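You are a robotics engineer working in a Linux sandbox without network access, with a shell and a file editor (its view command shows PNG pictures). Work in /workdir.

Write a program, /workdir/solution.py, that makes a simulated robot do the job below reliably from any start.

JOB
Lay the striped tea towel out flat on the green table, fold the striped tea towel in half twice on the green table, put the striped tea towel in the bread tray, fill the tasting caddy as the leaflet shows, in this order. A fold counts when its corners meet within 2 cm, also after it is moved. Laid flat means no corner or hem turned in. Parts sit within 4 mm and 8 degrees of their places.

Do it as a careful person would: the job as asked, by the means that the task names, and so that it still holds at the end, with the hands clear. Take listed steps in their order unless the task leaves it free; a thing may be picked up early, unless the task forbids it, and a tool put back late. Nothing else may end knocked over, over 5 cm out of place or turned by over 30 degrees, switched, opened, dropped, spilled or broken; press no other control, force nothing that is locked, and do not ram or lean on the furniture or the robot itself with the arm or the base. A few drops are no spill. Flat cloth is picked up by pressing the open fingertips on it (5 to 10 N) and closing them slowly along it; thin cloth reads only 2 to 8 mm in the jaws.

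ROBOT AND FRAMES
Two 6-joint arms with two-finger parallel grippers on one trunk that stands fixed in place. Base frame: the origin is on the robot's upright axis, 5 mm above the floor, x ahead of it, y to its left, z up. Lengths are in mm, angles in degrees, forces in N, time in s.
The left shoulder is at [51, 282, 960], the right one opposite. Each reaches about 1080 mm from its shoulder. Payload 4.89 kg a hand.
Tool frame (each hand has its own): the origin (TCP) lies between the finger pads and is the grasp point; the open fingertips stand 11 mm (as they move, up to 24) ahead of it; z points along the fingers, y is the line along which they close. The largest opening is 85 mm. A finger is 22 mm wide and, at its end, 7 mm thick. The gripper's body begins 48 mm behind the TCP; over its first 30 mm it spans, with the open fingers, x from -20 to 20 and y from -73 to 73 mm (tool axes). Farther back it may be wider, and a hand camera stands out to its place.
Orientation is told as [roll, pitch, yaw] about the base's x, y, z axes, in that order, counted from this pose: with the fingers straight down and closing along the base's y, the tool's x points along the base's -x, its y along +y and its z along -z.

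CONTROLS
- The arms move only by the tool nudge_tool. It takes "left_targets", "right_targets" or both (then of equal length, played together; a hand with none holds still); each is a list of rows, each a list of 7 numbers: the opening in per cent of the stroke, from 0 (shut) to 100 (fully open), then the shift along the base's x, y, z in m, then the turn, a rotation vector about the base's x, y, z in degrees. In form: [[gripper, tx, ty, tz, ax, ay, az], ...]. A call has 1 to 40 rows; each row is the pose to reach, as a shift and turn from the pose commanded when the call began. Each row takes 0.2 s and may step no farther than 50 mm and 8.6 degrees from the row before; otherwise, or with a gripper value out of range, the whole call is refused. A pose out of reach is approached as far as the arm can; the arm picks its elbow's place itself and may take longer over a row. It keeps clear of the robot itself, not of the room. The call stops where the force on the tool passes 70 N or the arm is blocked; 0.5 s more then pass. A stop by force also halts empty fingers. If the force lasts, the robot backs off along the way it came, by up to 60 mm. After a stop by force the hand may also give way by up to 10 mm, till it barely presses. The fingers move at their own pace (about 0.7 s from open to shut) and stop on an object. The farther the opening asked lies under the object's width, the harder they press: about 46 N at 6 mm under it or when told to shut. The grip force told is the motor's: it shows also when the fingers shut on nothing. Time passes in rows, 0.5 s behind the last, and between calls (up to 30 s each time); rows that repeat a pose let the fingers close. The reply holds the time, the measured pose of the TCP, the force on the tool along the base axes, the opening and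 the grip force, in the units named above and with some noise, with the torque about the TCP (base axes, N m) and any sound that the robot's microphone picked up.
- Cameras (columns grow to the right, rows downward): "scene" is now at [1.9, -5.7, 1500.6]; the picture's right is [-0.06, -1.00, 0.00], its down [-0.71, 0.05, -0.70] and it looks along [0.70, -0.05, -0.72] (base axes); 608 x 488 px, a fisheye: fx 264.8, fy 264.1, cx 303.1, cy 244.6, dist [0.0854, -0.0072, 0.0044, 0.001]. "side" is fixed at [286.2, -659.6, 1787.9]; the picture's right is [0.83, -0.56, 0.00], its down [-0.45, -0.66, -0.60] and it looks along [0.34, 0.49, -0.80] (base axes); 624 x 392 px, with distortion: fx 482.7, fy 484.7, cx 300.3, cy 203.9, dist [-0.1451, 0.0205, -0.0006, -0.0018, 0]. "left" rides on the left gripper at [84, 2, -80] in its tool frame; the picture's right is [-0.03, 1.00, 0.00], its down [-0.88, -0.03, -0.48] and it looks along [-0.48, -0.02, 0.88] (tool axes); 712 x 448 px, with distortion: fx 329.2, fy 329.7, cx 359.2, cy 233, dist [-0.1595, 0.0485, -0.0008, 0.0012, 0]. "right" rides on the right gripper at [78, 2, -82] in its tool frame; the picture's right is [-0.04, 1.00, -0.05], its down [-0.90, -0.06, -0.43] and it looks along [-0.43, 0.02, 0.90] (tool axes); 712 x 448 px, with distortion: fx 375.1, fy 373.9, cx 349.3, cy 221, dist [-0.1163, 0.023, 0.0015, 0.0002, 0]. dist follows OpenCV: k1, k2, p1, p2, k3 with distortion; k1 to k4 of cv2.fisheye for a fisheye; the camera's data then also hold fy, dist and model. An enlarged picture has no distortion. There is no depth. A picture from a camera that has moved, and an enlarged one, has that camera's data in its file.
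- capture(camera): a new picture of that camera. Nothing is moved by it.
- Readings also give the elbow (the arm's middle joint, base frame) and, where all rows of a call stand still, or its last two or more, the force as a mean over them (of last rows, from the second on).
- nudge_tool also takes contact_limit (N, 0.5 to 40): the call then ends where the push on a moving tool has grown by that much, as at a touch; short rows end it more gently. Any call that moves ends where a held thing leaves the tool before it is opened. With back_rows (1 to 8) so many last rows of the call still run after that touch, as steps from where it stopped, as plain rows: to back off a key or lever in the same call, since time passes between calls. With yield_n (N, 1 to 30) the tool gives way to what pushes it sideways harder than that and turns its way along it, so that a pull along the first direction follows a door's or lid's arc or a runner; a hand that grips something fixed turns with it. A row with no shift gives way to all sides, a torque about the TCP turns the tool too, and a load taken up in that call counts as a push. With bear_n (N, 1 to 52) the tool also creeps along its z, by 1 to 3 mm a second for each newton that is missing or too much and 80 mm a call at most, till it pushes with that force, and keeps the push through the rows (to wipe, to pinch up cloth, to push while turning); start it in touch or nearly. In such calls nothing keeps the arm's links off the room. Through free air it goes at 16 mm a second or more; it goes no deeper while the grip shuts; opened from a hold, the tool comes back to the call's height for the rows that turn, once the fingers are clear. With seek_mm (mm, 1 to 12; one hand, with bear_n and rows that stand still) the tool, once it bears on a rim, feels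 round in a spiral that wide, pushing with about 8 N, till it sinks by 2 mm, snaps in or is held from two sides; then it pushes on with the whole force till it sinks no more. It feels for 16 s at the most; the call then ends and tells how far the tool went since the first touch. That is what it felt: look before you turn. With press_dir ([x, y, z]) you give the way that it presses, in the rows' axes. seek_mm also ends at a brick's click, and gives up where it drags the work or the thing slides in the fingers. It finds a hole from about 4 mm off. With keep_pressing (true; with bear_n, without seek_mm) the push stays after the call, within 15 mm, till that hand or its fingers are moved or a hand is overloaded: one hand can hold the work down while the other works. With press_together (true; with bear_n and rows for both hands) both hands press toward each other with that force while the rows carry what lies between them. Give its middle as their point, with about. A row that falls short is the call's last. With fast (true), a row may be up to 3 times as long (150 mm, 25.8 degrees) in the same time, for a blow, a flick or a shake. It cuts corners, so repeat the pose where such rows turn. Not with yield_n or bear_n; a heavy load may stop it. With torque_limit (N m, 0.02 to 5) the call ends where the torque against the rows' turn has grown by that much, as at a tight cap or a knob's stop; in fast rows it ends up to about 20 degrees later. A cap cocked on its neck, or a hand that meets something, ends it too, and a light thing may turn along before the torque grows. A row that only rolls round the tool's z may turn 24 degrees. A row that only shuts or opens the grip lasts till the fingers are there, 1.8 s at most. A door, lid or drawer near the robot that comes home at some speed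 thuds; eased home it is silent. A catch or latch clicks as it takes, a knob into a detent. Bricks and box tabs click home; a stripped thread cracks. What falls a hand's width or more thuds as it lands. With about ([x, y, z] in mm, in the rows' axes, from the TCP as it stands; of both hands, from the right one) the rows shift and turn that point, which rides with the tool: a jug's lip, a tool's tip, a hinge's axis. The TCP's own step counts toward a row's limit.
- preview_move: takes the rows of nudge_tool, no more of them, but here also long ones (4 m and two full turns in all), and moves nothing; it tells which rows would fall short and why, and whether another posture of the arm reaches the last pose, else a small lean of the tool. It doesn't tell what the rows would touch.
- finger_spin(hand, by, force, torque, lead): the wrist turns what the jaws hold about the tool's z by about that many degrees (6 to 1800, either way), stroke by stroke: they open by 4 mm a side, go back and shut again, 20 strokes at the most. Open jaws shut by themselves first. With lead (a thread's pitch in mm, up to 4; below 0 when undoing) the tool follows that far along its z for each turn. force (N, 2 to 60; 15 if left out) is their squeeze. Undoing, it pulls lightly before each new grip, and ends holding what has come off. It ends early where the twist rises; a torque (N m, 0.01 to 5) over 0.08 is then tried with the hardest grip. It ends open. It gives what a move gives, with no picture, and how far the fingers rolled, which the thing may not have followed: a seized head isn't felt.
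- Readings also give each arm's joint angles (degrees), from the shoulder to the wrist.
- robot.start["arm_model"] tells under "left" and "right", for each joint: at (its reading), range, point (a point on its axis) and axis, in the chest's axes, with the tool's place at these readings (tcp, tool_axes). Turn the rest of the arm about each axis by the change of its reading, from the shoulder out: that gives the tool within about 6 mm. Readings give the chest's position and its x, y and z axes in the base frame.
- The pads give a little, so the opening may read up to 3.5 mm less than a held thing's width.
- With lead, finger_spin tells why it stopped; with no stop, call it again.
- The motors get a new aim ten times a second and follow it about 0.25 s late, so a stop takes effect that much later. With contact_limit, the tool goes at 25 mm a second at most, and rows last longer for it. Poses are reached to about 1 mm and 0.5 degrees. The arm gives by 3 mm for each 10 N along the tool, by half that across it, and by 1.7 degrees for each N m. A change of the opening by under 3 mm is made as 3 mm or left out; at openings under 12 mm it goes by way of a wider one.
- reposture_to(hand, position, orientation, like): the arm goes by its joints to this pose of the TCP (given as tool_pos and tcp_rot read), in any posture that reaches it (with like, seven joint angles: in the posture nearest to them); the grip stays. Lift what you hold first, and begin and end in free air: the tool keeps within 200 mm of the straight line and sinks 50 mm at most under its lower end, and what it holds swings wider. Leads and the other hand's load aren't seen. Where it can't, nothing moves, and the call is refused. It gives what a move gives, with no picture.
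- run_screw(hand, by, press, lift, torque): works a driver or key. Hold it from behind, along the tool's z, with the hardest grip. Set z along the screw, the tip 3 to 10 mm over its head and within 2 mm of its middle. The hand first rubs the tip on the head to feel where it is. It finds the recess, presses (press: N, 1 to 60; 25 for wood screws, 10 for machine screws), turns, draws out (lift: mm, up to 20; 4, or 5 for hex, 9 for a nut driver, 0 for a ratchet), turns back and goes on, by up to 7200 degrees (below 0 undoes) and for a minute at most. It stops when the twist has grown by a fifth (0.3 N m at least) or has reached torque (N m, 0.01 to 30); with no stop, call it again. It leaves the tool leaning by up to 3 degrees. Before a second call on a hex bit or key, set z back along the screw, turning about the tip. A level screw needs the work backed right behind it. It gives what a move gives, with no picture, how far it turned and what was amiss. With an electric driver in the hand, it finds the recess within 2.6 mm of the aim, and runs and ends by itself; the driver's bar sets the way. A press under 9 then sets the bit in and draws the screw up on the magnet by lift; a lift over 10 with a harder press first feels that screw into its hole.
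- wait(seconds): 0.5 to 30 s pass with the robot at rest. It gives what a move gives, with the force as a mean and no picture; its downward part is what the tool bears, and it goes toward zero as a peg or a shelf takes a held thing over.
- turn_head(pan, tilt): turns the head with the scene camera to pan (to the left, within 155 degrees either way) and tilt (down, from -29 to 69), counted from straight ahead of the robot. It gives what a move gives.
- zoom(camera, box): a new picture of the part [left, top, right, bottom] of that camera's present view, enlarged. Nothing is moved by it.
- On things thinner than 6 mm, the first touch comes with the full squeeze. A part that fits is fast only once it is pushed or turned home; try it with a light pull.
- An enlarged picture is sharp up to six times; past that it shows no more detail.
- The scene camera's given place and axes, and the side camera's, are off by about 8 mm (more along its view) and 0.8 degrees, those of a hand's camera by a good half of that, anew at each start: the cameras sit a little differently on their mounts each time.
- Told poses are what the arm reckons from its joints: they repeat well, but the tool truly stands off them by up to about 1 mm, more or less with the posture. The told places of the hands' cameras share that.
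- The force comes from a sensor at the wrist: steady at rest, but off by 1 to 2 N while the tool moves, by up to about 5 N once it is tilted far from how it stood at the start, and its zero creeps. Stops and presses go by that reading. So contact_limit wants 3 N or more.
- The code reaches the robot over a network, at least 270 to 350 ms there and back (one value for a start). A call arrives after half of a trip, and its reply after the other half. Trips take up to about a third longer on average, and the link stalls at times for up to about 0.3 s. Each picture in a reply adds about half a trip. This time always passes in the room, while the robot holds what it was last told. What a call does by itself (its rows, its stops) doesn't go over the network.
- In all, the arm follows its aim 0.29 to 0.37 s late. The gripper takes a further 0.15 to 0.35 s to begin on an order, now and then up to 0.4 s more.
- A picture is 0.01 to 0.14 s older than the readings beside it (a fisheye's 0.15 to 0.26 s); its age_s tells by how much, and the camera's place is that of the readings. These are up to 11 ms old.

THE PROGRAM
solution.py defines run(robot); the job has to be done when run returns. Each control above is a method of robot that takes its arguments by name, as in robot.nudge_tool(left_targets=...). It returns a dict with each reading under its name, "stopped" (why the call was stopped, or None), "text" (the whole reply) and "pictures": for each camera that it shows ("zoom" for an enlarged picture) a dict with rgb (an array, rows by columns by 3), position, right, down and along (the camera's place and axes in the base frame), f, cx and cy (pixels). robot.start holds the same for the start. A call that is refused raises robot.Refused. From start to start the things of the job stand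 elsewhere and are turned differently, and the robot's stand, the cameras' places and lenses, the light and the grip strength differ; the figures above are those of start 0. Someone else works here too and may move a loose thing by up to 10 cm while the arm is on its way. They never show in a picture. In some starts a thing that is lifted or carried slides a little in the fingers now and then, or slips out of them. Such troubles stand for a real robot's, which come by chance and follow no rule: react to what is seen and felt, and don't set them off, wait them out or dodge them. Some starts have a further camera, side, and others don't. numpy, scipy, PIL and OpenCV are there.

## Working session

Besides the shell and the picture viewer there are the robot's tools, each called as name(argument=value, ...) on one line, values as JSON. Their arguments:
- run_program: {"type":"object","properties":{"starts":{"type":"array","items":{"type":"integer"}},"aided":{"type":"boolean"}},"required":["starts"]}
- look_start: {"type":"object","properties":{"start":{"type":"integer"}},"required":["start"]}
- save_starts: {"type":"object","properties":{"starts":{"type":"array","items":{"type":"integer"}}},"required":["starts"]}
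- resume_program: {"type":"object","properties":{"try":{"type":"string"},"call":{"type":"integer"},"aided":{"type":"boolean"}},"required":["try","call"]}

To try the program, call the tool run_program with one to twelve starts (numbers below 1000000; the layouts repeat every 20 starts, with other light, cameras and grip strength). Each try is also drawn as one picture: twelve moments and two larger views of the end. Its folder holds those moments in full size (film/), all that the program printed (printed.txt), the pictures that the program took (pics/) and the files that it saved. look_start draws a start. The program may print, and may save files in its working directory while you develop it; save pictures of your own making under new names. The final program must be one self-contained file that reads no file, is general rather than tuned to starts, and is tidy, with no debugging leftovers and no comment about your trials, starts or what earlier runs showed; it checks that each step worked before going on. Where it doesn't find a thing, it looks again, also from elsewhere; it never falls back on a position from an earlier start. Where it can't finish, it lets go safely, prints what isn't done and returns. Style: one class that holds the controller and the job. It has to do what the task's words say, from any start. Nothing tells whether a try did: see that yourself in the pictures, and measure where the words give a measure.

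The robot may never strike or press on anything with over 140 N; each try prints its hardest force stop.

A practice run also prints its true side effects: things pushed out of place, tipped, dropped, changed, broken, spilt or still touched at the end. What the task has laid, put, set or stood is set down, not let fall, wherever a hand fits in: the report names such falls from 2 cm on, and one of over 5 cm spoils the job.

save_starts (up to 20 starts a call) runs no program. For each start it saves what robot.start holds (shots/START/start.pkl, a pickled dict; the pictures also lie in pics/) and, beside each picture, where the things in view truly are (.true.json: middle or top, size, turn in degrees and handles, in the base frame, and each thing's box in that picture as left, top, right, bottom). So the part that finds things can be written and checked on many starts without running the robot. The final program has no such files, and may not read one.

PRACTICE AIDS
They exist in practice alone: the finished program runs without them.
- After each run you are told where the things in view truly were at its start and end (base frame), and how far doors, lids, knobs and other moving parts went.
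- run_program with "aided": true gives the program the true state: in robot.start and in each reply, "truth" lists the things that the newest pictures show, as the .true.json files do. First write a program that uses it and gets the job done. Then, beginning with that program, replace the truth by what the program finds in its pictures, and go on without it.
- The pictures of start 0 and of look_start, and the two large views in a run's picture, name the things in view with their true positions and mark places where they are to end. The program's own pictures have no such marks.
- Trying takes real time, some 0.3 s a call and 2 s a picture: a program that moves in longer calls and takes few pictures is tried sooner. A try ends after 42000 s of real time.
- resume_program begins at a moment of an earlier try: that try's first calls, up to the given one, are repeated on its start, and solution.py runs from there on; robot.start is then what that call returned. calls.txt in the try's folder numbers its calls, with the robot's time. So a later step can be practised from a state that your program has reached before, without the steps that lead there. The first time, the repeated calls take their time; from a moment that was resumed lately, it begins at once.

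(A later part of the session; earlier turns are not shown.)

```bash
cd /workdir; cat src/a_head.py src/c_things.py
```

```text
"""Lay a tea towel flat, fold it twice, put it in the bread tray and fill the tasting caddy.

Lengths are in mm and angles in degrees, in the base frame, unless a name says otherwise.
"""
import functools
import itertools

import cv2
import numpy as np
from scipy import ndimage, optimize
from scipy.spatial.transform import Rotation

STEPS = ("lay the towel flat", "fold it twice", "put it in the bread tray", "fill the tasting caddy")
HANDS = ("left", "right")
SIDE = {"left": 1.0, "right": -1.0}
OTHER = {"left": "right", "right": "left"}
UP = np.array([0.0, 0.0, 1.0])
FINGERS_DOWN = np.diag([-1.0, 1.0, -1.0])
CELL = 2.5
LEVELS = np.array([6.0, 26.0, 36.0, 56.0, 90.0, 130.0, 175.0, 240.0, 330.0])


class Trouble(Exception):
    """A step of the job could not be done."""


# ---------------------------------------------------------------- geometry

def unit(v):
    v = np.asarray(v, float)
    return v / max(np.linalg.norm(v), 1e-9)


def dist(a, b):
    return float(np.linalg.norm(np.asarray(a, float) - b))


def heading(angle):
    return np.array([np.cos(np.radians(angle)), np.sin(np.radians(angle))])


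def bearing(v):
    return float(np.degrees(np.arctan2(v[1], v[0])))


def across(v):
    return np.array([-v[1], v[0]])


def wrap(angle, period=360.0):
    return (angle + period / 2) % period - period / 2


def at(xy, z):
    """Points of the plane, put at a height."""
    xy = np.asarray(xy, float)[..., :2]
    return np.concatenate([xy, np.broadcast_to(z, xy.shape[:-1])[..., None]], axis=-1)


def turn(rotvec):
    return Rotation.from_rotvec(rotvec, degrees=True).as_matrix()


def turn_between(a, b):
    return Rotation.from_matrix(b @ a.T).as_rotvec(degrees=True)


def attitude(yaw=0.0, lean=0.0, toward=0.0):
    """Tool axes: fingers down and turned by yaw, then leant so that they point toward a bearing."""
    return turn(-lean * at(across(heading(toward)), 0.0)) @ turn(yaw * UP) @ FINGERS_DOWN


def raised(hold, height):
    """A hold (see TeaTable.hold) that is so much higher."""
    return hold + height * np.eye(6)[2]


def tip_reach(opening):
    """How far the fingertips stand ahead of the TCP."""
    return float(np.interp(opening, [0, 35, 55, 70, 85], [24.0, 23.5, 20.5, 16.5, 11.0]))


@functools.lru_cache(64)
def finger_balls(opening):
    """Both fingers as balls (x, y, z, radius) in the tool frame."""
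    half, tip = opening / 2, tip_reach(opening)
    shape = [(6, half + 4, tip - 5, 5.5), (5, half + 6, tip - 18, 7), (4, half + 9, tip - 32, 10),
             (0, half + 18, tip - 50, 18), (0, 38 + 0.18 * opening, -60, 22)]
    return np.unique([(a * x, b * y, z, r) for x, y, z, r in shape for a in (1, -1) for b in (1, -1)], axis=0)


# ---------------------------------------------------------------- cameras

def project(view, points):
    """Pixels of base-frame points; points that the lens cannot see land far outside the picture."""
    q = (np.asarray(points, float) - view["origin"]) @ view["axes"].T
    depth = np.maximum(q[..., 2], 1e-6)
    x, y = q[..., 0] / depth, q[..., 1] / depth
    r2 = np.minimum(x * x + y * y, 1e4)
    k = view["dist"]
    if view["fisheye"]:
        r = np.sqrt(r2) + 1e-12
        t = np.arctan(r)
        gain = t * np.polyval([k[3], k[2], k[1], k[0], 1.0], t * t) / r
        u, v = x * gain, y * gain
    else:
        gain = np.polyval([k[4], k[1], k[0], 1.0], r2)
        u = x * gain + 2 * k[2] * x * y + k[3] * (r2 + 2 * x * x)
        v = y * gain + k[2] * (r2 + 2 * y * y) + 2 * k[3] * x * y
    pixels = np.stack([u, v], axis=-1) * view["focal"] + view["centre"]
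    return np.where((r2 > (30.0 if view["fisheye"] else 3.0))[..., None], -1e4, pixels)


def rays(view, pixels):
    """Unit directions, in the base frame, of pixels."""
    pixels = np.asarray(pixels, float).reshape(-1, 1, 2)
    lens = np.diag([*view["focal"], 1.0])
    lens[:2, 2] = view["centre"]
    if view["fisheye"]:
        flat = cv2.fisheye.undistortPoints(pixels, lens, view["dist"])
    else:
        flat = cv2.undistortPointsIter(pixels, lens, view["dist"], None, None, (cv2.TERM_CRITERIA_COUNT, 30, 0))
    directions = at(flat[:, 0], 1.0) @ view["axes"]
    return directions / np.linalg.norm(directions, axis=1, keepdims=True)


def make_view(picture, error=np.zeros(6)):
    """A picture with its camera model; error is the mount's shift and turn in the camera's axes."""
    axes = np.array([picture["right"], picture["down"], picture["along"]], float)
    return {"rgb": np.asarray(picture["rgb"], np.uint8),
            "origin": np.asarray(picture["position"], float) + error[:3] @ axes,
            "axes": turn(error[3:]) @ axes,
            "focal": np.array([picture["f"], picture.get("fy", picture["f"])], float),
            "centre": np.array([picture["cx"], picture["cy"]], float),
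            "dist": np.asarray(picture.get("dist", np.zeros(5)), float),
            "fisheye": picture.get("model") == "fisheye"}


def sample(view, points, image=None):
    """What the picture shows at a 2-D array of base-frame points, and which of them it covers."""
    image = view["rgb"] if image is None else image
    pixels = project(view, points).astype(np.float32)
    seen = np.all((pixels >= 0) & (pixels <= np.array(image.shape[1::-1]) - 1), axis=-1)
    if "hidden" in view:
        seen &= cv2.remap(view["hidden"], pixels, None, cv2.INTER_NEAREST) == 0
    return cv2.remap(image, pixels, None, cv2.INTER_LINEAR), seen


def grid(low, high, step=1.0):
    """Plane points of a map whose columns run along x and whose rows run along y."""
    return np.stack(np.meshgrid(np.arange(low[0], high[0], step), np.arange(low[1], high[1], step)), axis=-1)


def ball_gap(a, b):
    """The least distance between two sets of balls (x, y, z, radius)."""
    return float((np.linalg.norm(a[:, None, :3] - b[:, :3], axis=-1) - a[:, None, 3] - b[:, 3]).min())


# ---------------------------------------------------------------- things on the table

JARS = ("red", "orange", "purple")
PART_RADIUS, POT_BORE = 17.4, 14.3
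PART_HEIGHT = {"pot": 47.9, "red": 42.4, "orange": 42.4, "purple": 42.4}
PART_COUNT = {"pot": 3, "red": 1, "orange": 1, "purple": 1}
TIP_SPINS = (100, -100, 135, -135)
JAR_BAND, HOLLOW = (-0.27, 0.02), 0.15
TRAY_HEIGHT, TRAY_FLOOR = 30.0, 5.0
SOCKET_PITCH, SOCKET_RADIUS, SOCKET_HEIGHT, SOCKET_FLOOR = 55.6, 24.5, 21.9, 11.0
CADDY_CLARITY = 0.6
LABELS = np.array([(column * SOCKET_PITCH, -58.5) for column in (-1, 0, 1)])
SOCKETS = SOCKET_PITCH * np.array([(column, row) for row in (0.5, -0.5) for column in (-1, 0, 1)])


def disc(radius):
    return cv2.getStructuringElement(cv2.MORPH_ELLIPSE, (2 * int(radius) + 1,) * 2)


def grow(mask, radius):
    return cv2.dilate(mask.astype(np.uint8), disc(radius)) > 0


def shrink(mask, radius):
    return cv2.erode(mask.astype(np.uint8), disc(radius)) > 0


def blobs(mask, least=1):
    """The connected parts of a mask, largest first."""
    labels, _ = ndimage.label(mask)
    sizes = np.bincount(labels.ravel())[1:]
    return [labels == k + 1 for k in np.argsort(-sizes) if sizes[k] >= least]


def outline(mask):
    contours, _ = cv2.findContours(mask.astype(np.uint8), cv2.RETR_EXTERNAL, cv2.CHAIN_APPROX_NONE)
    return max(contours, key=len)[:, 0].astype(np.float32)


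def ring(count):
    return heading(np.arange(count) * 360.0 / count).T


def placed(points, middle, angle):
    """Points of a thing's own frame in the base frame."""
    return np.asarray(points, float) @ np.array([heading(angle), heading(angle + 90)]) + middle


def shades(rgb):
    """Log lightness (of green), redness and blueness; a limit on the saturation makes cameras more alike."""
    rgb = np.asarray(rgb, np.float32)
    log = np.log(np.maximum(rgb, 0.2 * rgb.max(axis=-1, keepdims=True)) + 8)
    return np.stack([log[..., 1], log[..., 0] - log[..., 1], log[..., 2] - log[..., 1]], axis=-1)


def table_shade(rgb):
    """The shade of the table among some pixels: the least red one that is common."""
    shade = shades(rgb).reshape(-1, 3)
    shade = shade[abs(shade[:, 1] - np.percentile(shade[:, 1], 15)) <= 0.07]
    return np.median(shade, axis=0)


def is_table(tint):
    """Which pixels show the table top, lit or in shadow; a tint is a shade less the table's."""
    return (tint[..., 1] < 0.1) & (tint[..., 2] < 0.15) & (tint[..., 0] > -1.5)


def part_colours(tint):
    """For each kind of part, where a tint is that of its top; the caddy's wood is darker in red than the lids."""
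    angle, strength = hue(tint)
    glow = tint[..., 0] + tint[..., 1]
    return {"pot": (strength < 0.2) & (tint[..., 1] > 0.08),
            "purple": (strength >= 0.2) & (angle > 41) & (angle < 110),
            "red": (angle > -30) & (angle < 41) & ((strength > 1.1) | (strength > 0.5) & (glow > 0.05)),
            "orange": (strength >= 0.2) & (angle > -100) & (angle <= -30) & (glow > np.where(strength > 1.25, 0.1, 0.27))}


def find_parts(view, floor, low, high, scale=1.0):
    """Jars and pots by their round tops, as (kind, place, clarity)."""
    height = floor + 45 * scale
    image, seen = sample(view, at(grid(low, high), height))
    log = cv2.GaussianBlur(np.log(image.astype(np.float32) + 20), (0, 0), 0.7)
    slope_y, slope_x = np.gradient(log, axis=(0, 1))
    radii = PART_RADIUS * scale * np.array([0.84, 0.92, 1.0, 1.08])
    votes = np.zeros((len(radii), *seen.shape), np.float32)
    for x, y in ring(24)[:12].astype(np.float32):
        radial, sideways = (abs(slope_x * a + slope_y * b).max(axis=-1) for a, b in ((x, y), (-y, x)))
        edge = cv2.dilate(np.clip((radial - 2 * sideways) / 0.03, 0, 1), disc(1))
        for vote, radius in zip(votes, radii):
            for sign in (1, -1):
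                vote += np.roll(edge, (round(sign * radius * y), round(sign * radius * x)), (0, 1)) / 24
    votes = cv2.GaussianBlur(votes.max(axis=0), (0, 0), 0.8) * shrink(seen, 20)
    tint = shades(image) - view["table"]
    parts = []
    for row, column in np.argwhere((votes > 0.7) & (votes == cv2.dilate(votes, np.ones((25, 25))))):
        spots = np.array([column, row]) + np.arange(1, 20 * scale)[:, None, None] * ring(24)
        patch = cv2.remap(tint, spots.astype(np.float32), None, cv2.INTER_LINEAR)
        middle = np.median(patch[:14], axis=(0, 1))
        kind = next((kind for kind, shows in part_colours(middle).items() if shows), None)
        even = np.mean(abs(patch[:14, :, 1:] - middle[1:]).max(axis=-1) < (0.15 if kind == "pot" else 0.45))
        hollow = np.mean(patch[13:, :, 0].max(axis=0) > patch[10:14, :, 0].min(axis=0) + 0.12)
        if kind and even > 0.85 and (kind != "pot" or hollow > 0.7 and patch[13:, :, 0].max(axis=0).min() > -0.3):
            place = on_plane(view, project(view, at(low + np.array([column, row]), height)),
                             floor + PART_HEIGHT[kind] * scale)[0]
            parts.append((kind, place, float(votes[row, column])))
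    return parts


def fit_circles(view, circles, start, steps):
    """Fit parameters so that circles follow edges; circles(p) gives middles, radius, height and the edge's sign."""
    image = cv2.GaussianBlur(np.log(view["rgb"].astype(np.float32) + 20), (0, 0), 1.0)
    spokes = ring(48)

    def weakness(p, width):
        middles, radius, height, sign = circles(p)
        (inner, seen), (outer, also) = (sample(view, at(middles[:, None] + (radius + d) * spokes, height), image)
                                        for d in (-width, width))
        step = sign * (inner - outer).mean(axis=-1) if sign else abs(inner - outer).max(axis=-1)
        return -np.mean(np.arcsinh(step / 0.15) * seen * also)

    best = np.array(start, float)
    for width in (2.5, 1.2, 0.6):
        simplex = np.vstack([best, best + np.diag(steps) * width])
        best = optimize.minimize(weakness, best, (width,), "Nelder-Mead",
                                 options={"initial_simplex": simplex, "xatol": 0.02, "fatol": 1e-3}).x
    return best, -weakness(best, 1.2)


def hue(tint):
    """Hue angle (red near 0, blue above, yellow below) and strength of colour."""
    red, blue = tint[..., 1] - 0.22, tint[..., 2] - 0.05
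    return np.degrees(np.arctan2(blue, red)), np.hypot(red, blue)


def is_wood(tint):
    """Warm colours of any kind: wood is told from stripes and lids by its breadth."""
    angle, strength = hue(tint)
    return (strength > 0.17) & (tint[..., 1] > 0.25) & (angle < 75) & (angle > -100)


def is_red(tint):
    angle, strength = hue(tint)
    return (strength > 0.4) & (angle > -55) & (angle < 45)


def find_caddies(view, floor, low, high):
    """Middle, direction of the rows and scale of whatever looks like the caddy's sockets, the clearest first."""
    image, seen = sample(view, at(grid(low, high, 2), floor + 12))
    tint = shades(image) - view["table"]
    wood = ndimage.binary_fill_holes(shrink(grow(is_wood(tint) & seen, 1), 1))
    fits = []
    for piece in blobs(grow(shrink(wood, 15), 15), 2500):
        middle, sides, angle = cv2.minAreaRect(outline(piece) * 2)
        angle, scale = angle + 90 * (sides[1] > sides[0]), max(sides) / 174
        covered = max(128 * scale - min(sides), 6) * heading(angle + 90)
        if max(sides) < 225:
            fits.append(max((fit_caddy(view, floor, [*(low + middle + share * covered), angle, scale])
                             for share in (0, 0.5, -0.5)), key=lambda fit: fit[1]))
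    return [fit for fit, clarity in sorted(fits, key=lambda f: -f[1]) if clarity > CADDY_CLARITY]


def centre_part(view, part, floor, scale):
    """The exact place of a part, from the rim of its top; None if that does not show near its place."""
    radius, sign = (POT_BORE, -1) if part["kind"] == "pot" else (PART_RADIUS, 0)
    height = floor + part["foot"] + PART_HEIGHT[part["kind"]] * scale
    for start in part["place"] + np.vstack([(0, 0), 3.5 * ring(4)]):
        place, clarity = fit_circles(view, lambda p: (p[None], radius * scale, height, sign), start, [1.0, 1.0])
        if clarity > 1.4 and dist(place, part["place"]) < 8:
            return place
    return None


def find_tray(view, floor, low, high):
    """Middle, direction of the long side, length and width of the tray, or None."""
    image, seen = sample(view, at(grid(low, high, 2), floor + TRAY_HEIGHT))
    for piece in blobs(grow(shrink(is_wood(shades(image) - view["table"]) & seen, 12), 12), 8000):
        middle, sides, angle = cv2.minAreaRect(outline(piece) * 2)
        whole = seen[grow(piece, 2) & ~piece].mean() > 0.85 and 4 * piece.sum() > 0.7 * np.prod(sides)
        if whole and 150 < min(sides) < 260 and 215 < max(sides) < 330:
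            return low + middle, wrap(angle + 90 * (sides[1] > sides[0]), 180), max(sides), min(sides)
    return None


def fit_caddy(view, floor, start):
    """Fit the rims of the caddy's sockets to a view, beginning with a guess; tell the fit and its clarity."""
    return fit_circles(view, lambda p: (placed(SOCKETS * p[3], p[:2], p[2]), SOCKET_RADIUS * p[3],
                                        floor + SOCKET_HEIGHT * p[3], 1), start, [1.5, 1.5, 1, 0.01])


def read_labels(view, floor, caddy):
    """The caddy, turned so that its second row is the labelled one, and the kind of part for each socket."""
    def label_shades(fit):
        spots = LABELS[:, None] + grid((-12, -1.5), (13, 2), 1.5).reshape(-1, 2)
        image, _ = sample(view, at(placed(spots * fit[3], fit[:2], fit[2]), floor + SOCKET_FLOOR * fit[3]))
        return np.median(shades(image), axis=1)

    caddy = max((caddy, caddy + [0, 0, 180, 0]), key=lambda fit: label_shades(fit).std(axis=0).prod())
    light, red, blue = label_shades(caddy).T
    order = max(itertools.permutations(JARS), key=lambda o: light[o.index("orange")] + (blue - red)[o.index("purple")])
    return caddy, ["pot"] * 3 + list(order)


def part_masks(view, kind):
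    """Where a view shows the colour of a kind of part, where white and where the table, as three soft channels."""
    tint = shades(cv2.GaussianBlur(view["rgb"], (0, 0), 0.7)) - view["table"]
    white = (hue(tint)[1] < 0.3) & (tint[..., 1] > 0.08) & (tint[..., 0] > -0.3)
    colour = np.mean([part_colours(tint + [gain, 0, 0])[kind] | white & (kind == "pot") for gain in (0, 0.2, 0.4)], axis=0)
    return cv2.GaussianBlur(np.float32(np.dstack([colour, white, is_table(tint)])), (0, 0), 1.0)


def pose_match(view, kind, poses, scale):
    """How well a view shows a part in each of some poses, by its wall, its nearer end and what is around it."""
    axis, sight = part_axis(poses), view["origin"] - poses[:, :3]
    sight /= np.linalg.norm(sight, axis=1, keepdims=True)
    side, facing = np.cross(axis, sight), np.sum(axis * sight, axis=1)
    broad = np.linalg.norm(side, axis=1)
    side *= PART_RADIUS * scale / broad[:, None]

    def shown(spots, sign):
        frame = np.stack([PART_HEIGHT[kind] * scale * (sign * axis.T).T, np.cross(side, axis), side], axis=1)
        values, seen = sample(view, poses[:, None, :3] + np.array(spots) @ frame, view["masks"])
        return np.moveaxis(values, -1, 0) * seen

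    spots = [(along, *heading(angle)) for along in np.linspace(-0.45, 0.45, 10) for angle in (-60, -25, 0, 25, 60)]
    colour, white, table = shown(spots, 1.0)
    wall = np.where([kind == "pot" or JAR_BAND[0] < spot[0] < JAR_BAND[1] for spot in spots], white, colour) - table
    colour, _, table = shown([(0.5, *0.85 * spoke) for spoke in ring(8)], np.sign(facing))
    around = shown([(along, *1.3 * heading(angle + 180 * (along > 0)))
                    for along in (-0.6, 0.6) for angle in (-90, -50, 0, 50, 90)]
                   + [(along, 0, y) for along in (-0.25, 0.25) for y in (-1.3, 1.3)], np.sign(facing))
    around = around[1] if kind == "pot" else around[0] / 2 + around[1]
    share = broad / (broad + 0.6 * abs(facing))
    return share * wall.mean(axis=1) + (1 - share) * (colour - table).mean(axis=1) - 1.4 * around.mean(axis=1)


def part_axis(pose):
    """The direction from a part's bottom to its top; a pose is its middle, and the bearing and rise of that axis."""
    flat, rise = heading(pose[..., 4])[..., None]
    return flat * at(heading(pose[..., 3]).T, 0.0) + rise * UP


def fit_part(views, kind, place, others, floor, scale):
    """The pose in which a part near a place, and clear of others, best suits some views, and how well it does."""
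    chance = np.random.default_rng(0)
    poses = chance.uniform([*place - 24, floor + 16, -180, -90], [*place + 24, floor + 42, 180, 90], (15000, 5))
    for spread in (6, 5, 4, 3, 2, 1.5, 1, 0.7, 0):
        match = np.mean([pose_match(view, kind, poses, scale) for view in views], axis=0)
        match -= (poses[:, 2] < floor + 14) + sum(np.linalg.norm(poses[:, :2] - other, axis=1) < 28 for other in others)
        best = poses[np.argsort(-match)[:100]]
        poses = np.vstack([best, np.repeat(best, 20, axis=0) + spread * chance.normal(0, [1, 1, 1, 4, 4], (2000, 5))])
    middle, axis = poses[0, :3], part_axis(poses[0])
    if kind == "pot":
        axis = max((axis, -axis), key=lambda end: hollowness(views, middle, end, scale))
    return np.array([*middle, bearing(axis), np.degrees(np.arcsin(axis[2]))]), match.max()


def hollowness(views, middle, end, scale):
    """How much darker one end of a pot is inside than at its rim; an end that no view faces gets a middling value."""
    view = max(views, key=lambda v: unit(v["origin"] - middle) @ end)
    sight = unit(view["origin"] - middle)
    if sight @ end < 0.25:
        return HOLLOW
    side = unit(np.cross(end, sight))
    spots = middle + scale * (PART_HEIGHT["pot"] / 2 * end + grid((-20, -4), (21, 5)) @ [side, np.cross(end, side)])
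    light = shades(sample(view, spots)[0])[..., 0].mean(axis=0)
    return min(light[:9].max(), light[-9:].max()) - light[11:-11].min()


def find_pose(views, kind, cells, free, others, floor, scale):
    """The pose of a part that stands or lies anyhow on the free ones of the map's cells, or None."""
    views = [{**view, "masks": part_masks(view, kind)} for view in views]
    shows, seen = zip(*(sample(view, at(cells, floor + 26), view["masks"][..., 0]) for view in views))
    share = np.average(shows, axis=0, weights=np.array(seen) + 1e-3)
    merit = ndimage.gaussian_filter(share, 12 / CELL) - ndimage.gaussian_filter(share, 30 / CELL)
    merit *= free & (np.sum(seen, axis=0) > 1)
    peaks = np.argwhere((merit > 0.05) & (merit == ndimage.maximum_filter(merit, 15)))
    fits = [fit_part([view for view, sees in zip(views, seen) if sees[peak]], kind, cells[peak], others, floor, scale)
            for peak in sorted(map(tuple, peaks), key=lambda peak: -merit[peak])[:3]]
    pose, match = max(fits, key=lambda fit: fit[1], default=(None, 0.0))
    return pose if match > (0.7 if kind == "pot" else 0.42) else None
```

```bash
cd /workdir; cat src/m_motion.py src/n_survey.py
```

```text
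class TeaTable:
    """The controller of both arms and the job."""

    def __init__(self, robot):
        self.robot = robot
        self.state = dict(robot.start)
        self.aim = {hand: self.pose(hand) for hand in HANDS}
        self.opening = {hand: min(self.gap(hand), 85.0) for hand in HANDS}
        self.arm = {hand: self.measure_arm(hand) for hand in HANDS}
        self.mount = {camera: np.zeros(6) for camera in (*HANDS, "scene")}
        self.cells = grid((400, -800), (1350, 850), CELL)
        self.top = np.ones(self.cells.shape[:2], bool)
        self.floor = 750.0
        self.scale = 1.0
        self.parts, self.fumbled = [], None
        self.edge = self.ahead = self.breadth = self.leaflet = None
        self.tray = self.caddy = self.bed = self.bed_depth = None
        self.tray_leeway = 38.0
        self.done = self.misses = 0
        self.facing = dict.fromkeys(HANDS, 0.0)

    # ------------------------------------------------------------ arms

    def pose(self, hand):
        axes = Rotation.from_euler("xyz", self.state[hand + "_tcp_rot"], degrees=True).as_matrix()
        return np.array(self.state[hand + "_tool_pos"], float), axes @ FINGERS_DOWN

    def gap(self, hand):
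        return float(self.state[hand + "_finger_gap"])

    def force(self, hand):
        return np.array(self.state[hand + "_wrist_force"], float)

    def measure_arm(self, hand):
        """The arm's link lengths and the place of its camera."""
        model = self.robot.start["arm_model"][hand]
        point, axis = np.array(model["point"]), np.array(model["axis"])
        upper, lower = (np.linalg.norm(np.cross(point[a] - point[b], axis[1])) for a, b in ((1, 3), (3, 4)))
        position, axes = self.pose(hand)
        camera = self.robot.start["pictures"][hand]
        return {"base": point[0] + self.state["chest position"], "upper": upper, "lower": lower,
                "offset": (point[5] - point[0]) @ axis[1],
                "wrist": abs((point[6] - point[5]) @ axis[5]),
                "tool": abs((point[5] - model["tcp"]) @ axis[6]),
                "camera": (np.array(camera["position"]) - 14 * np.array(camera["along"]) - position) @ axes}

    def play(self, rows, **options):
        """Send rows of (position, axes, opening) for one or both hands; tell whether they ran to the end."""
        count = len(next(iter(rows.values())))
        for first in range(0, max(count - 1, 1), 39):
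            batch = {hand: rows[hand][first:first + 40] for hand in rows}
            targets = {hand + "_targets": [[float(np.clip(opening / 0.85, 0, 100)),
                                            *((position - self.aim[hand][0]) / 1000).tolist(),
                                            *turn_between(self.aim[hand][1], axes).tolist()]
                                           for position, axes, opening in batch[hand]] for hand in batch}
            self.state.update(self.robot.nudge_tool(**targets, **options))
            short = False
            for hand in batch:
                position, axes, self.opening[hand] = batch[hand][-1]
                reached, reached_axes = self.pose(hand)
                off = max(dist(position, reached) / 2.5, np.linalg.norm(turn_between(axes, reached_axes)) / 1.5)
                short |= off > 2 and "bear_n" not in options
                share = 1.0 if off > 1 or self.state["stopped"] else 0.3
                self.aim[hand] = (position + share * (reached - position),
                                  turn(share * turn_between(axes, reached_axes)) @ axes)
            if short or self.state["stopped"]:
                return False
        return True

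    def move(self, paths, speed=220.0, settle=0, **options):
        """Lead hands together through equally many (position, axes, opening) waypoints; None keeps a value."""
        rows = {hand: [] for hand in paths}
        last = {hand: (*self.aim[hand], self.opening[hand]) for hand in paths}
        for waypoints in zip(*paths.values()):
            goal = {hand: tuple(old if new is None else new for old, new in zip(last[hand], waypoint))
                    for hand, waypoint in zip(paths, waypoints)}
            spin = {hand: turn_between(last[hand][1], goal[hand][1]) for hand in paths}
            count = int(max(max(dist(goal[hand][0], last[hand][0]) / (0.2 * speed),
                                np.linalg.norm(spin[hand]) / 7.5) for hand in paths)) + 1
            for hand in paths:
                shift = goal[hand][0] - last[hand][0]
                rows[hand] += [(last[hand][0] + shift * k / count, turn(spin[hand] * k / count) @ last[hand][1],
                                goal[hand][2]) for k in range(1, count + 1)]
            last = goal
        return self.play({hand: rows[hand] + rows[hand][-1:] * settle for hand in rows}, **options)

    def wrist_joints(self, hand, position, axes):
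        """The three wrist joints' places at a tool pose, from the tool inward."""
        arm = self.arm[hand]
        last = position - arm["tool"] * axes[:, 2]
        out = (last - arm["base"])[:2]
        swing = np.degrees(np.arcsin(np.clip(arm["offset"] / np.linalg.norm(out), -1, 1)))
        normal = at(across(heading(bearing(out) - swing)), 0.0)
        middle = last - arm["wrist"] * unit(np.cross(axes[:, 2], normal))
        return last, middle, middle - arm["offset"] * normal

    def slack(self, hand, position, axes):
        """How much farther the arm could stretch at a tool pose."""
        arm = self.arm[hand]
        return arm["upper"] + arm["lower"] - dist(self.wrist_joints(hand, position, axes)[2], arm["base"])

    def outward(self, hand, place):
        """The bearing of a place from the arm's base."""
        return bearing(place[:2] - self.arm[hand]["base"][:2])

    def balls(self, hand, position, axes, opening):
        """Hand, wrist and the end of the forearm at a tool pose, as balls (x, y, z, radius)."""
        arm = self.arm[hand]
        tool = np.vstack([finger_balls(opening), [*arm["camera"], 27],
                          [(0, 0, -z, r) for z, r in ((75, 36), (115, 55), (160, 42), (200, 42), (248, 48))]])
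        last, middle, first = self.wrist_joints(hand, position, axes)
        span = min(dist(first, arm["base"]), arm["upper"] + arm["lower"])
        inward = unit(arm["base"] - first)
        cosine = (span ** 2 + arm["lower"] ** 2 - arm["upper"] ** 2) / (2 * span * arm["lower"])
        forearm = cosine * inward + np.sqrt(max(1 - cosine ** 2, 0)) * unit(UP - inward[2] * inward)
        wrist = [(last + middle) / 2, middle, (middle + first) / 2, *(first + k * forearm for k in (0, 70, 140, 210))]
        return np.vstack([np.c_[position + tool[:, :3] @ axes.T, tool[:, 3]], np.c_[wrist, np.full(len(wrist), 50.0)]])

    def fingertips(self, place, height, axes, opening):
        """The waypoint that has the fingertips' lowest edge at this height over a place on the table."""
        overhang = 11 * abs(axes[2, 0]) + (opening / 2 + 7) * abs(axes[2, 1])
        return at(place, self.floor + height + overhang) - tip_reach(opening) * axes[:, 2], axes, opening

    def travel(self, goals, height=130.0, **options):
        """Bring hands to waypoints by way of a height over the table, turning each wrist within its range."""
        paths = {}
        spins = {hand: self.wrist_yaw(hand, *goal[:2]) - self.wrist_yaw(hand, *self.aim[hand])
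                 for hand, goal in goals.items()}
        shares = np.linspace(0, 1, 3 + int(max(map(abs, spins.values())) / 23))
        for hand, (position, axes, opening) in goals.items():
            start, start_axes = self.aim[hand]
            lifted, over = (at(p, max(p[2], self.floor + height)) for p in (start, position))
            tilt = turn_between(start_axes, turn(-spins[hand] * UP) @ axes)
            paths[hand] = []
            for share in shares:
                between = turn(share * spins[hand] * UP) @ turn(share * tilt) @ start_axes
                point = lifted + share * (over - lifted)
                while self.slack(hand, point, between) < 6:
                    point = point + 4 * unit(self.arm[hand]["base"] - point) * [1, 1, 0.2]
                paths[hand].append((point, between, opening if share else None))
            paths[hand].append((position, None, None))
        return self.move(paths, **options) and self.arrived(goals)

    def arrived(self, goals):
        return all(dist(self.pose(hand)[0], goal[0]) < 4 for hand, goal in goals.items())

    def rest(self, hand):
        """A waypoint out of the way of the other arm and of the head's view."""
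        return self.arm[hand]["base"] + [420, SIDE[hand] * 110, 110], attitude(), 85.0

    def retire(self, hand):
        if dist(self.aim[hand][0], self.rest(hand)[0]) > 20:
            self.travel({hand: self.rest(hand)})

    def look(self, camera, around=None):
        """A new view with the table's shade; with base-frame points given, one that is enlarged on them."""
        view = self.tinted(self.unmasked(camera, self.robot.capture(camera=camera)["pictures"][camera]))
        if around is None:
            return view
        pixels = np.clip(project(view, around), 0, view["rgb"].shape[1::-1])
        box = np.r_[np.floor(pixels.min(axis=0)), np.ceil(pixels.max(axis=0))].astype(int)
        if min(box[2:] - box[:2]) < 20:
            return view
        return self.tinted(self.unmasked(camera, self.robot.zoom(camera=camera, box=box.tolist())["pictures"]["zoom"]))

    def unmasked(self, camera, picture, stance=None):
        """The view of a picture, without the parts that the camera's own fingers and the other arm hide."""
        view = make_view(picture, self.mount[camera])
        if camera in HANDS:
            stance = stance or self.stance()
            position, axes, opening = stance[camera]
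            view["hidden"] = np.zeros(view["rgb"].shape[:2], np.uint8)
            half, tip = opening / 2, tip_reach(opening)
            finger = [(14, half - 3, tip + 3), (14, half + 12, tip + 3), (15, half - 3, tip - 40), (16, half + 24, tip - 40)]
            links = finger[2:] + [(22, 5, -50), (22, 76, -50), (20, half + 35, tip - 48)]
            bodies = [np.array([(a * x, side * y, z) for x, y, z in shape for a in (1, -1)]) @ axes.T + position
                      for shape, side in itertools.product((finger, links), (1, -1))]
            sphere = np.vstack([np.roll(at(ring(16), 0.0), k, axis=1) for k in range(3)])
            bodies += [ball[:3] + 1.15 * ball[3] * sphere for ball in self.balls(OTHER[camera], *stance[OTHER[camera]])]
            for pixels in (project(view, body) for body in bodies):
                if (pixels[:, 0] > -1e3).sum() > 2:
                    cv2.fillConvexPoly(view["hidden"], cv2.convexHull(pixels[pixels[:, 0] > -1e3].astype(np.int32)), 1)
        return view

    def wrist_yaw(self, hand, position, axes):
        """The tool's yaw, counted without a jump over the range of the arm's last joint."""
        straight = self.straight(hand, position, axes)
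        return straight + wrap(bearing([axes[1, 1] - axes[0, 0], -axes[1, 0] - axes[0, 1]]) - straight)

    def straight(self, hand, position, axes):
        """The yaw at which the arm's last joint is in the middle of its range."""
        return self.outward(hand, self.wrist_joints(hand, position, axes)[2])

    def stance(self):
        """Both hands' poses and openings."""
        return {hand: (*self.pose(hand), self.gap(hand)) for hand in HANDS}

    # ------------------------------------------------------------ the table

    def tinted(self, view):
        """Add the table's shade, as this picture renders it, to a view."""
        image, seen = sample(view, at(self.cells[::3, ::3], self.floor))
        seen &= self.top[::3, ::3] & (image.max(axis=-1) > 45)
        return {**view, "table": table_shade(image[seen] if seen.sum() > 20 else view["rgb"])}

    def find_table(self, view):
        """The green top as a mask over the map's cells, and its near edge, from a view of all of it."""
        image, seen = sample(view, at(self.cells, self.floor))
        image = cv2.GaussianBlur(image, (0, 0), 1.5)
        shade = shades(image)
        seen = shrink(seen, 4) & (shade[..., 2] < np.median(shade[seen][:, 2]) + 0.05)
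        tint = shade - table_shade(image[seen])
        pieces = blobs(shrink(seen & (np.hypot(tint[..., 1], tint[..., 2]) < 0.065) & (tint[..., 0] > -0.35), 3), 9000)
        if not pieces:
            return False
        box = cv2.boxPoints(cv2.minAreaRect(np.vstack([outline(grow(piece, 3)) for piece in pieces])))
        self.top = cv2.fillConvexPoly(np.zeros(seen.shape, np.uint8), box.astype(np.int32), 1) > 0
        corners = self.cells[0, 0] + CELL * box
        right, left = sorted(sorted(corners, key=lambda p: p[0])[:2], key=lambda p: p[1])
        self.edge, self.ahead, self.breadth = (left + right) / 2, bearing(left - right) - 90, dist(left, right)
        return self.breadth > 500

    def spot(self, depth, left):
        """The point that lies so far behind the table's near edge and to the left of its middle."""
        return placed([depth, left], self.edge, self.ahead)

    def on_table(self, points):
        """The inverse of spot."""
        return placed(np.asarray(points)[..., :2] - self.edge, 0.0, -self.ahead)

    def cell_of(self, points):
        """Index of the map's cells at some points."""
        index = np.rint((np.asarray(points)[..., :2] - self.cells[0, 0]) / CELL).astype(int)
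        index = np.clip(index, 0, np.array(self.top.shape[::-1]) - 1)
        return index[..., 1], index[..., 0]

    def vantage(self, hand, target, yaw, height, back=0.0, off=12.0):
        """A waypoint whose camera, at a height, sees a target so many degrees off the vertical."""
        while True:
            axes = attitude(yaw, -back, yaw)
            camera = at(target - height * np.tan(np.radians(off)) * heading(yaw), self.floor + height)
            position = camera - axes @ self.arm[hand]["camera"] + 12 * UP
            if self.slack(hand, position, axes) > 8:
                return position, axes, 85.0
            if abs(wrap(yaw - self.outward(hand, target))) < 50 and back > -20:
                back, off = back - 3, off + 2
            else:
                target = target - 10 * heading(self.outward(hand, target))

    def survey(self):
        """Find the table, calibrate the hands' cameras over it and map what stands on it."""
        self.travel({hand: self.rest(hand) for hand in HANDS})
        for pan, tilt in ((0, 42), (8, 36), (-8, 48)):
            self.robot.turn_head(pan=pan, tilt=tilt)
            if self.find_table(self.look("scene", at([(520, 700), (520, -640), (1300, 0)], self.floor))):
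                break
        else:
            raise Trouble("the green table was not found")
        side = self.breadth / 2
        tour = [((200, 150, 0, 400, 5), (200, 150 - side, 0, 400, 5)),
                ((270, 60, -90, 380, 5), (270, 100 - side, 90, 360, 0)),
                ((300, 180, -45, 300, -10), (130, 160 - side, 20, 300, 0)),
                ((280, side - 190, 70, 400, 5), (280, 170 - side, -80, 360, 0)),
                ((370, 170, 0, 340, 8), (390, 160 - side, 0, 320, 8)),
                ((270, side - 180, -90, 400, 8), (270, 260 - side, 80, 360, 5))]
        shots, stances = [], []
        for stop in tour:
            self.travel({hand: self.vantage(hand, self.spot(depth, left), self.ahead + yaw, height, back)
                         for hand, (depth, left, yaw, height, back) in zip(HANDS, stop)}, settle=2)
            shots += [(hand, self.robot.capture(camera=hand)["pictures"][hand]) for hand in HANDS]
            stances += [self.stance()] * 2
        mounts, marks = calibrate(shots, self.floor)
        if len(marks) < 50:
            raise Trouble("the cameras show too little to be calibrated")
        self.mount.update(mounts)
        self.floor = np.percentile(marks[:, 2], 4) - 0.5
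        self.map_table([self.tinted(self.unmasked(*shot, stance)) for shot, stance in zip(shots, stances)])

    def bare_cells(self, views, points, height=0.0):
        """Where any of the views sees the bare table, and where any of them sees at all."""
        bare, covered = np.zeros((2, *points.shape[:2]), bool)
        for view in views:
            image, seen = sample(view, at(points, self.floor + height), cv2.GaussianBlur(view["rgb"], (0, 0), 0.7))
            bare |= seen & is_table(shades(image) - view["table"])
            covered |= seen
        return bare, covered

    def map_table(self, views):
        """Fix the table's edges, the leaflet, the tray, the caddy and the parts from calibrated views."""
        over = [view for view in views if self.on_table(view["origin"])[0] > 70]
        bare = blobs(grow(shrink(self.bare_cells(over, self.cells)[0] & grow(self.top, 25), 3), 3))[0]
        depth, left = self.on_table(self.cells[bare]).T
        strips = np.arange(left.min() + 30, left.max() - 30, 20)
        front = [self.spot(depth[abs(left - s) < 10].min(), s) for s in strips]
        dx, dy, *point = cv2.fitLine(np.float32(front), cv2.DIST_L1, 0, 0.01, 0.001)[:, 0].astype(float)
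        self.edge, self.ahead = np.array(point), wrap(bearing([dx, dy]) - 90, 180)
        self.touch_edge(bare)
        depth, left = self.on_table(self.cells[bare]).T
        far, (right_end, left_end) = np.percentile(depth, 99.8), np.percentile(left, [0.2, 99.8])
        self.edge, self.breadth = self.spot(0, (left_end + right_end) / 2), left_end - right_end
        depth, left = np.moveaxis(self.on_table(self.cells), -1, 0)
        self.top = (depth > 0) & (depth < far) & (abs(left) < self.breadth / 2)
        self.map_leaflet(self.top & ~self.bare_cells(views, self.cells)[0], depth > far - 60)
        self.touch_table(bare)
        if not self.note_things(views):
            self.see_things()

    def caddies(self, views, low, high):
        """Where some views show the caddy, leaving out its pictures on the leaflet."""
        return [fit for view in views for fit in find_caddies(view, self.floor, low, high)
                if self.top[self.cell_of(fit[:2])] and not self.leaflet[self.cell_of(fit[:2])]]

    def note_things(self, views):
        """Note where the views show the caddy, the tray and the parts; tell whether all of them are known."""
        low, high = self.cells[self.top].min(axis=0) - 60, self.cells[self.top].max(axis=0) + 60
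        caddies = self.caddies(views, low, high)
        trays = [t for t in (find_tray(view, self.floor, low, high) for view in views) if t is not None]
        if not caddies or not trays:
            return False
        if self.caddy is None:
            self.scale = float(np.median([caddy[3] for caddy in caddies]))
        self.caddy = min(caddies, key=lambda c: sum(dist(c[:2], other[:2]) for other in caddies))
        self.tray = min(trays, key=lambda t: sum(dist(t[0], other[0]) for other in trays))
        self.note_parts(views, low, high)
        return len(self.parts) == len(SOCKETS)

    def see_things(self):
        """Look at both ends of the table, from as many sides as it takes to find all the things again."""
        views, side = [], self.breadth / 2
        for depth, yaw, height in ((260, 85, 400), (230, 0, 400), (370, 60, 360), (130, 30, 360), (280, -80, 360)):
            self.travel({hand: self.vantage(hand, self.spot(depth, SIDE[hand] * (side - 150)),
                                            self.ahead - SIDE[hand] * yaw, height, 8, 10) for hand in HANDS}, settle=2)
            views += [self.look(hand) for hand in HANDS]
            if len(views) > 2 and self.note_things(views):
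                break
        if self.caddy is None:
            raise Trouble("the caddy or the tray was not found")
        self.note_fallen(views)

    def things_moved(self, views):
        """Whether the views show bare table where the tray, the caddy or a part is thought to stand."""
        bare = self.bare_cells(views, self.cells)[0]
        return (any(bare[shrink(ground, 3)].mean() > 0.04 for ground in (self.covers(*self.tray), self.under_caddy()))
                or any(self.is_gone(part, views) for part in self.parts))

    def is_gone(self, part, views):
        """Whether the views show the table where a part's foot and its top should be."""
        return all(self.bare_cells(views, part["place"] + radius * self.scale * ring(24)[None], height)[0].mean() > 0.8
                   for radius, height in ((9, 0.0), (15.5, PART_HEIGHT[part["kind"]] * self.scale)))

    def map_leaflet(self, taken, rear):
        """The height of the leaflet, which leans back from its foot at the rear of the table."""
        self.leaflet = np.zeros(taken.shape)
        for piece in blobs(shrink(taken | ~self.top, 16) & self.top, 1500):
            if (piece & rear).sum() > 1000:
                depth, left = self.on_table(self.cells[grow(piece, 16) & self.top]).T
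                strips = np.arange(left.min() + 40, left.max() - 40, 10)
                foot = np.float32([(s, depth[abs(left - s) < 5].min()) for s in strips])
                dx, dy, x, y = cv2.fitLine(foot, cv2.DIST_L1, 0, 0.01, 0.001)[:, 0]
                depth, left = np.moveaxis(self.on_table(self.cells), -1, 0)
                behind = depth - y - (left - x) * dy / dx
                self.leaflet = np.clip(12 + 2.2 * behind, 0, 320) * (behind > 0) * grow(piece, 24)
                return

    def touch_edge(self, bare):
        """Feel where the table's near edge runs, with shut fingers at a bare place on either side."""
        room = ndimage.distance_transform_edt(bare | (self.on_table(self.cells)[..., 0] < 15))
        axes, ahead, felt = attitude(self.ahead), heading(self.ahead), []
        for hand in HANDS:
            place = max((self.spot(0, SIDE[hand] * left) for left in range(150, 350, 20)),
                        key=lambda place: min(room[self.cell_of(place)], 100 / CELL))
            before, against = (self.fingertips(place + way * ahead, -12, axes, 0.0) for way in (-34, 8))
            self.travel({hand: before}, settle=1)
            touched = not self.move({hand: [against]}, speed=8, contact_limit=4)
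            felt.append(self.pose(hand)[0][:2] + 11 * ahead if touched else place)
            self.debug("edge", touched, self.on_table(felt[-1]), self.force(hand))
            self.move({hand: [before]})
            self.retire(hand)
        self.edge, self.ahead = np.mean(felt, axis=0), bearing(felt[0] - felt[1]) - 90

    def touch_table(self, bare):
        """Feel the table's height with shut fingers, at a bare place."""
        room = ndimage.distance_transform_edt(bare & self.top)
        room[np.linalg.norm(self.cells - self.arm["left"]["base"][:2], axis=-1) > 860] = 0
        place = self.cells[np.unravel_index(room.argmax(), room.shape)]
        self.travel({"left": self.fingertips(place, 12, attitude(), 0.0), "right": self.rest("right")}, settle=2)
        idle = self.force("left")[2]
        if not self.move({"left": [self.fingertips(place, -10, attitude(), 0.0)]}, speed=8, contact_limit=4):
            self.floor = self.pose("left")[0][2] - tip_reach(0) + 0.05 * (self.force("left")[2] - idle)
        self.travel({"left": self.rest("left")})

    def sightings(self, views, low, high):
        """The parts that some views show standing on the green table or in the caddy, the clearest first."""
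        groups, feet = [], SOCKET_FLOOR * self.scale * self.under_caddy()
        for view in views:
            for kind, place, clarity in find_parts(view, self.floor, low, high, self.scale):
                if self.top[self.cell_of(place)] and not self.leaflet[self.cell_of(place)]:
                    sight = view["origin"] - at(place, self.floor + PART_HEIGHT[kind] * self.scale)
                    place = place + feet[self.cell_of(place)] * sight[:2] / sight[2]
                    group = next((g for g in groups if g[0][0] == kind and dist(g[0][1], place) < 8), None)
                    if group is None:
                        groups.append([(kind, place, clarity)])
                    else:
                        group.append((kind, place, clarity))
        parts = []
        for group in sorted(groups, key=lambda g: -sum(clarity ** 6 for _, _, clarity in g)):
            place = np.median([place for _, place, _ in group], axis=0)
            if max(clarity for _, _, clarity in group) > 0.8 and all(dist(place, p["place"]) > 33 for p in parts):
                parts.append({"kind": group[0][0], "place": place, "foot": feet[self.cell_of(place)], "fallen": False})
        return parts

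    def note_parts(self, views, low, high):
        """Bring the list of parts up to date with what the views show."""
        kept = [part for part in self.parts if not self.is_gone(part, views)]
        parts = [part for part in kept if part["fallen"]]
        for part in self.sightings(views, low, high) + kept:
            if all(dist(part["place"], other["place"]) > 30 for other in parts):
                parts.append(part)
        self.parts = [part for kind, count in PART_COUNT.items() for part in [p for p in parts if p["kind"] == kind][:count]]

    def covers(self, middle, angle, length, width):
        """The map's cells under a rectangle."""
        return np.all(abs(placed(self.cells - middle, 0.0, -angle)) < [length / 2, width / 2], axis=-1)

    def relief(self, parts, tray=True):
        """Heights of what stands on the table; the neighbouring tables count as full."""
        depth, left = np.moveaxis(self.on_table(self.cells), -1, 0)
        beside = abs(left) - self.breadth / 2
        heights = np.maximum(self.leaflet, (beside > 15) * np.where(depth > 190, 170.0, 33.0 * (depth > 0)))
        if tray:
            heights[self.covers(*self.tray)] = TRAY_HEIGHT + 4
            heights[shrink(self.covers(*self.tray), 13 / CELL)] = TRAY_FLOOR
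        heights[self.under_caddy()] = 25
        for part in parts:
            heights[np.linalg.norm(self.cells - part["place"], axis=-1) < 18.5 * self.scale] = 54 + part["foot"]
        return heights

    def room_map(self, heights):
        """For each of the LEVELS, the distance from each cell to anything that reaches above that level."""
        return np.array([CELL * cv2.distanceTransform((heights <= level).astype(np.uint8), cv2.DIST_L2, 5)
                         .clip(0, 400) for level in LEVELS])

    def clearance(self, room, balls):
        """The least sideways distance from some balls to what stands around them."""
        bottom = balls[:, 2] - 0.75 * balls[:, 3] - self.floor
        level = np.clip(np.searchsorted(LEVELS, bottom) - 1, 0, len(LEVELS) - 1)
        return float((room[(level, *self.cell_of(balls))] - balls[:, 3]).min())

    def under_caddy(self):
        return self.covers(self.caddy[:2], self.caddy[2], 177 * self.scale, 130 * self.scale)
```

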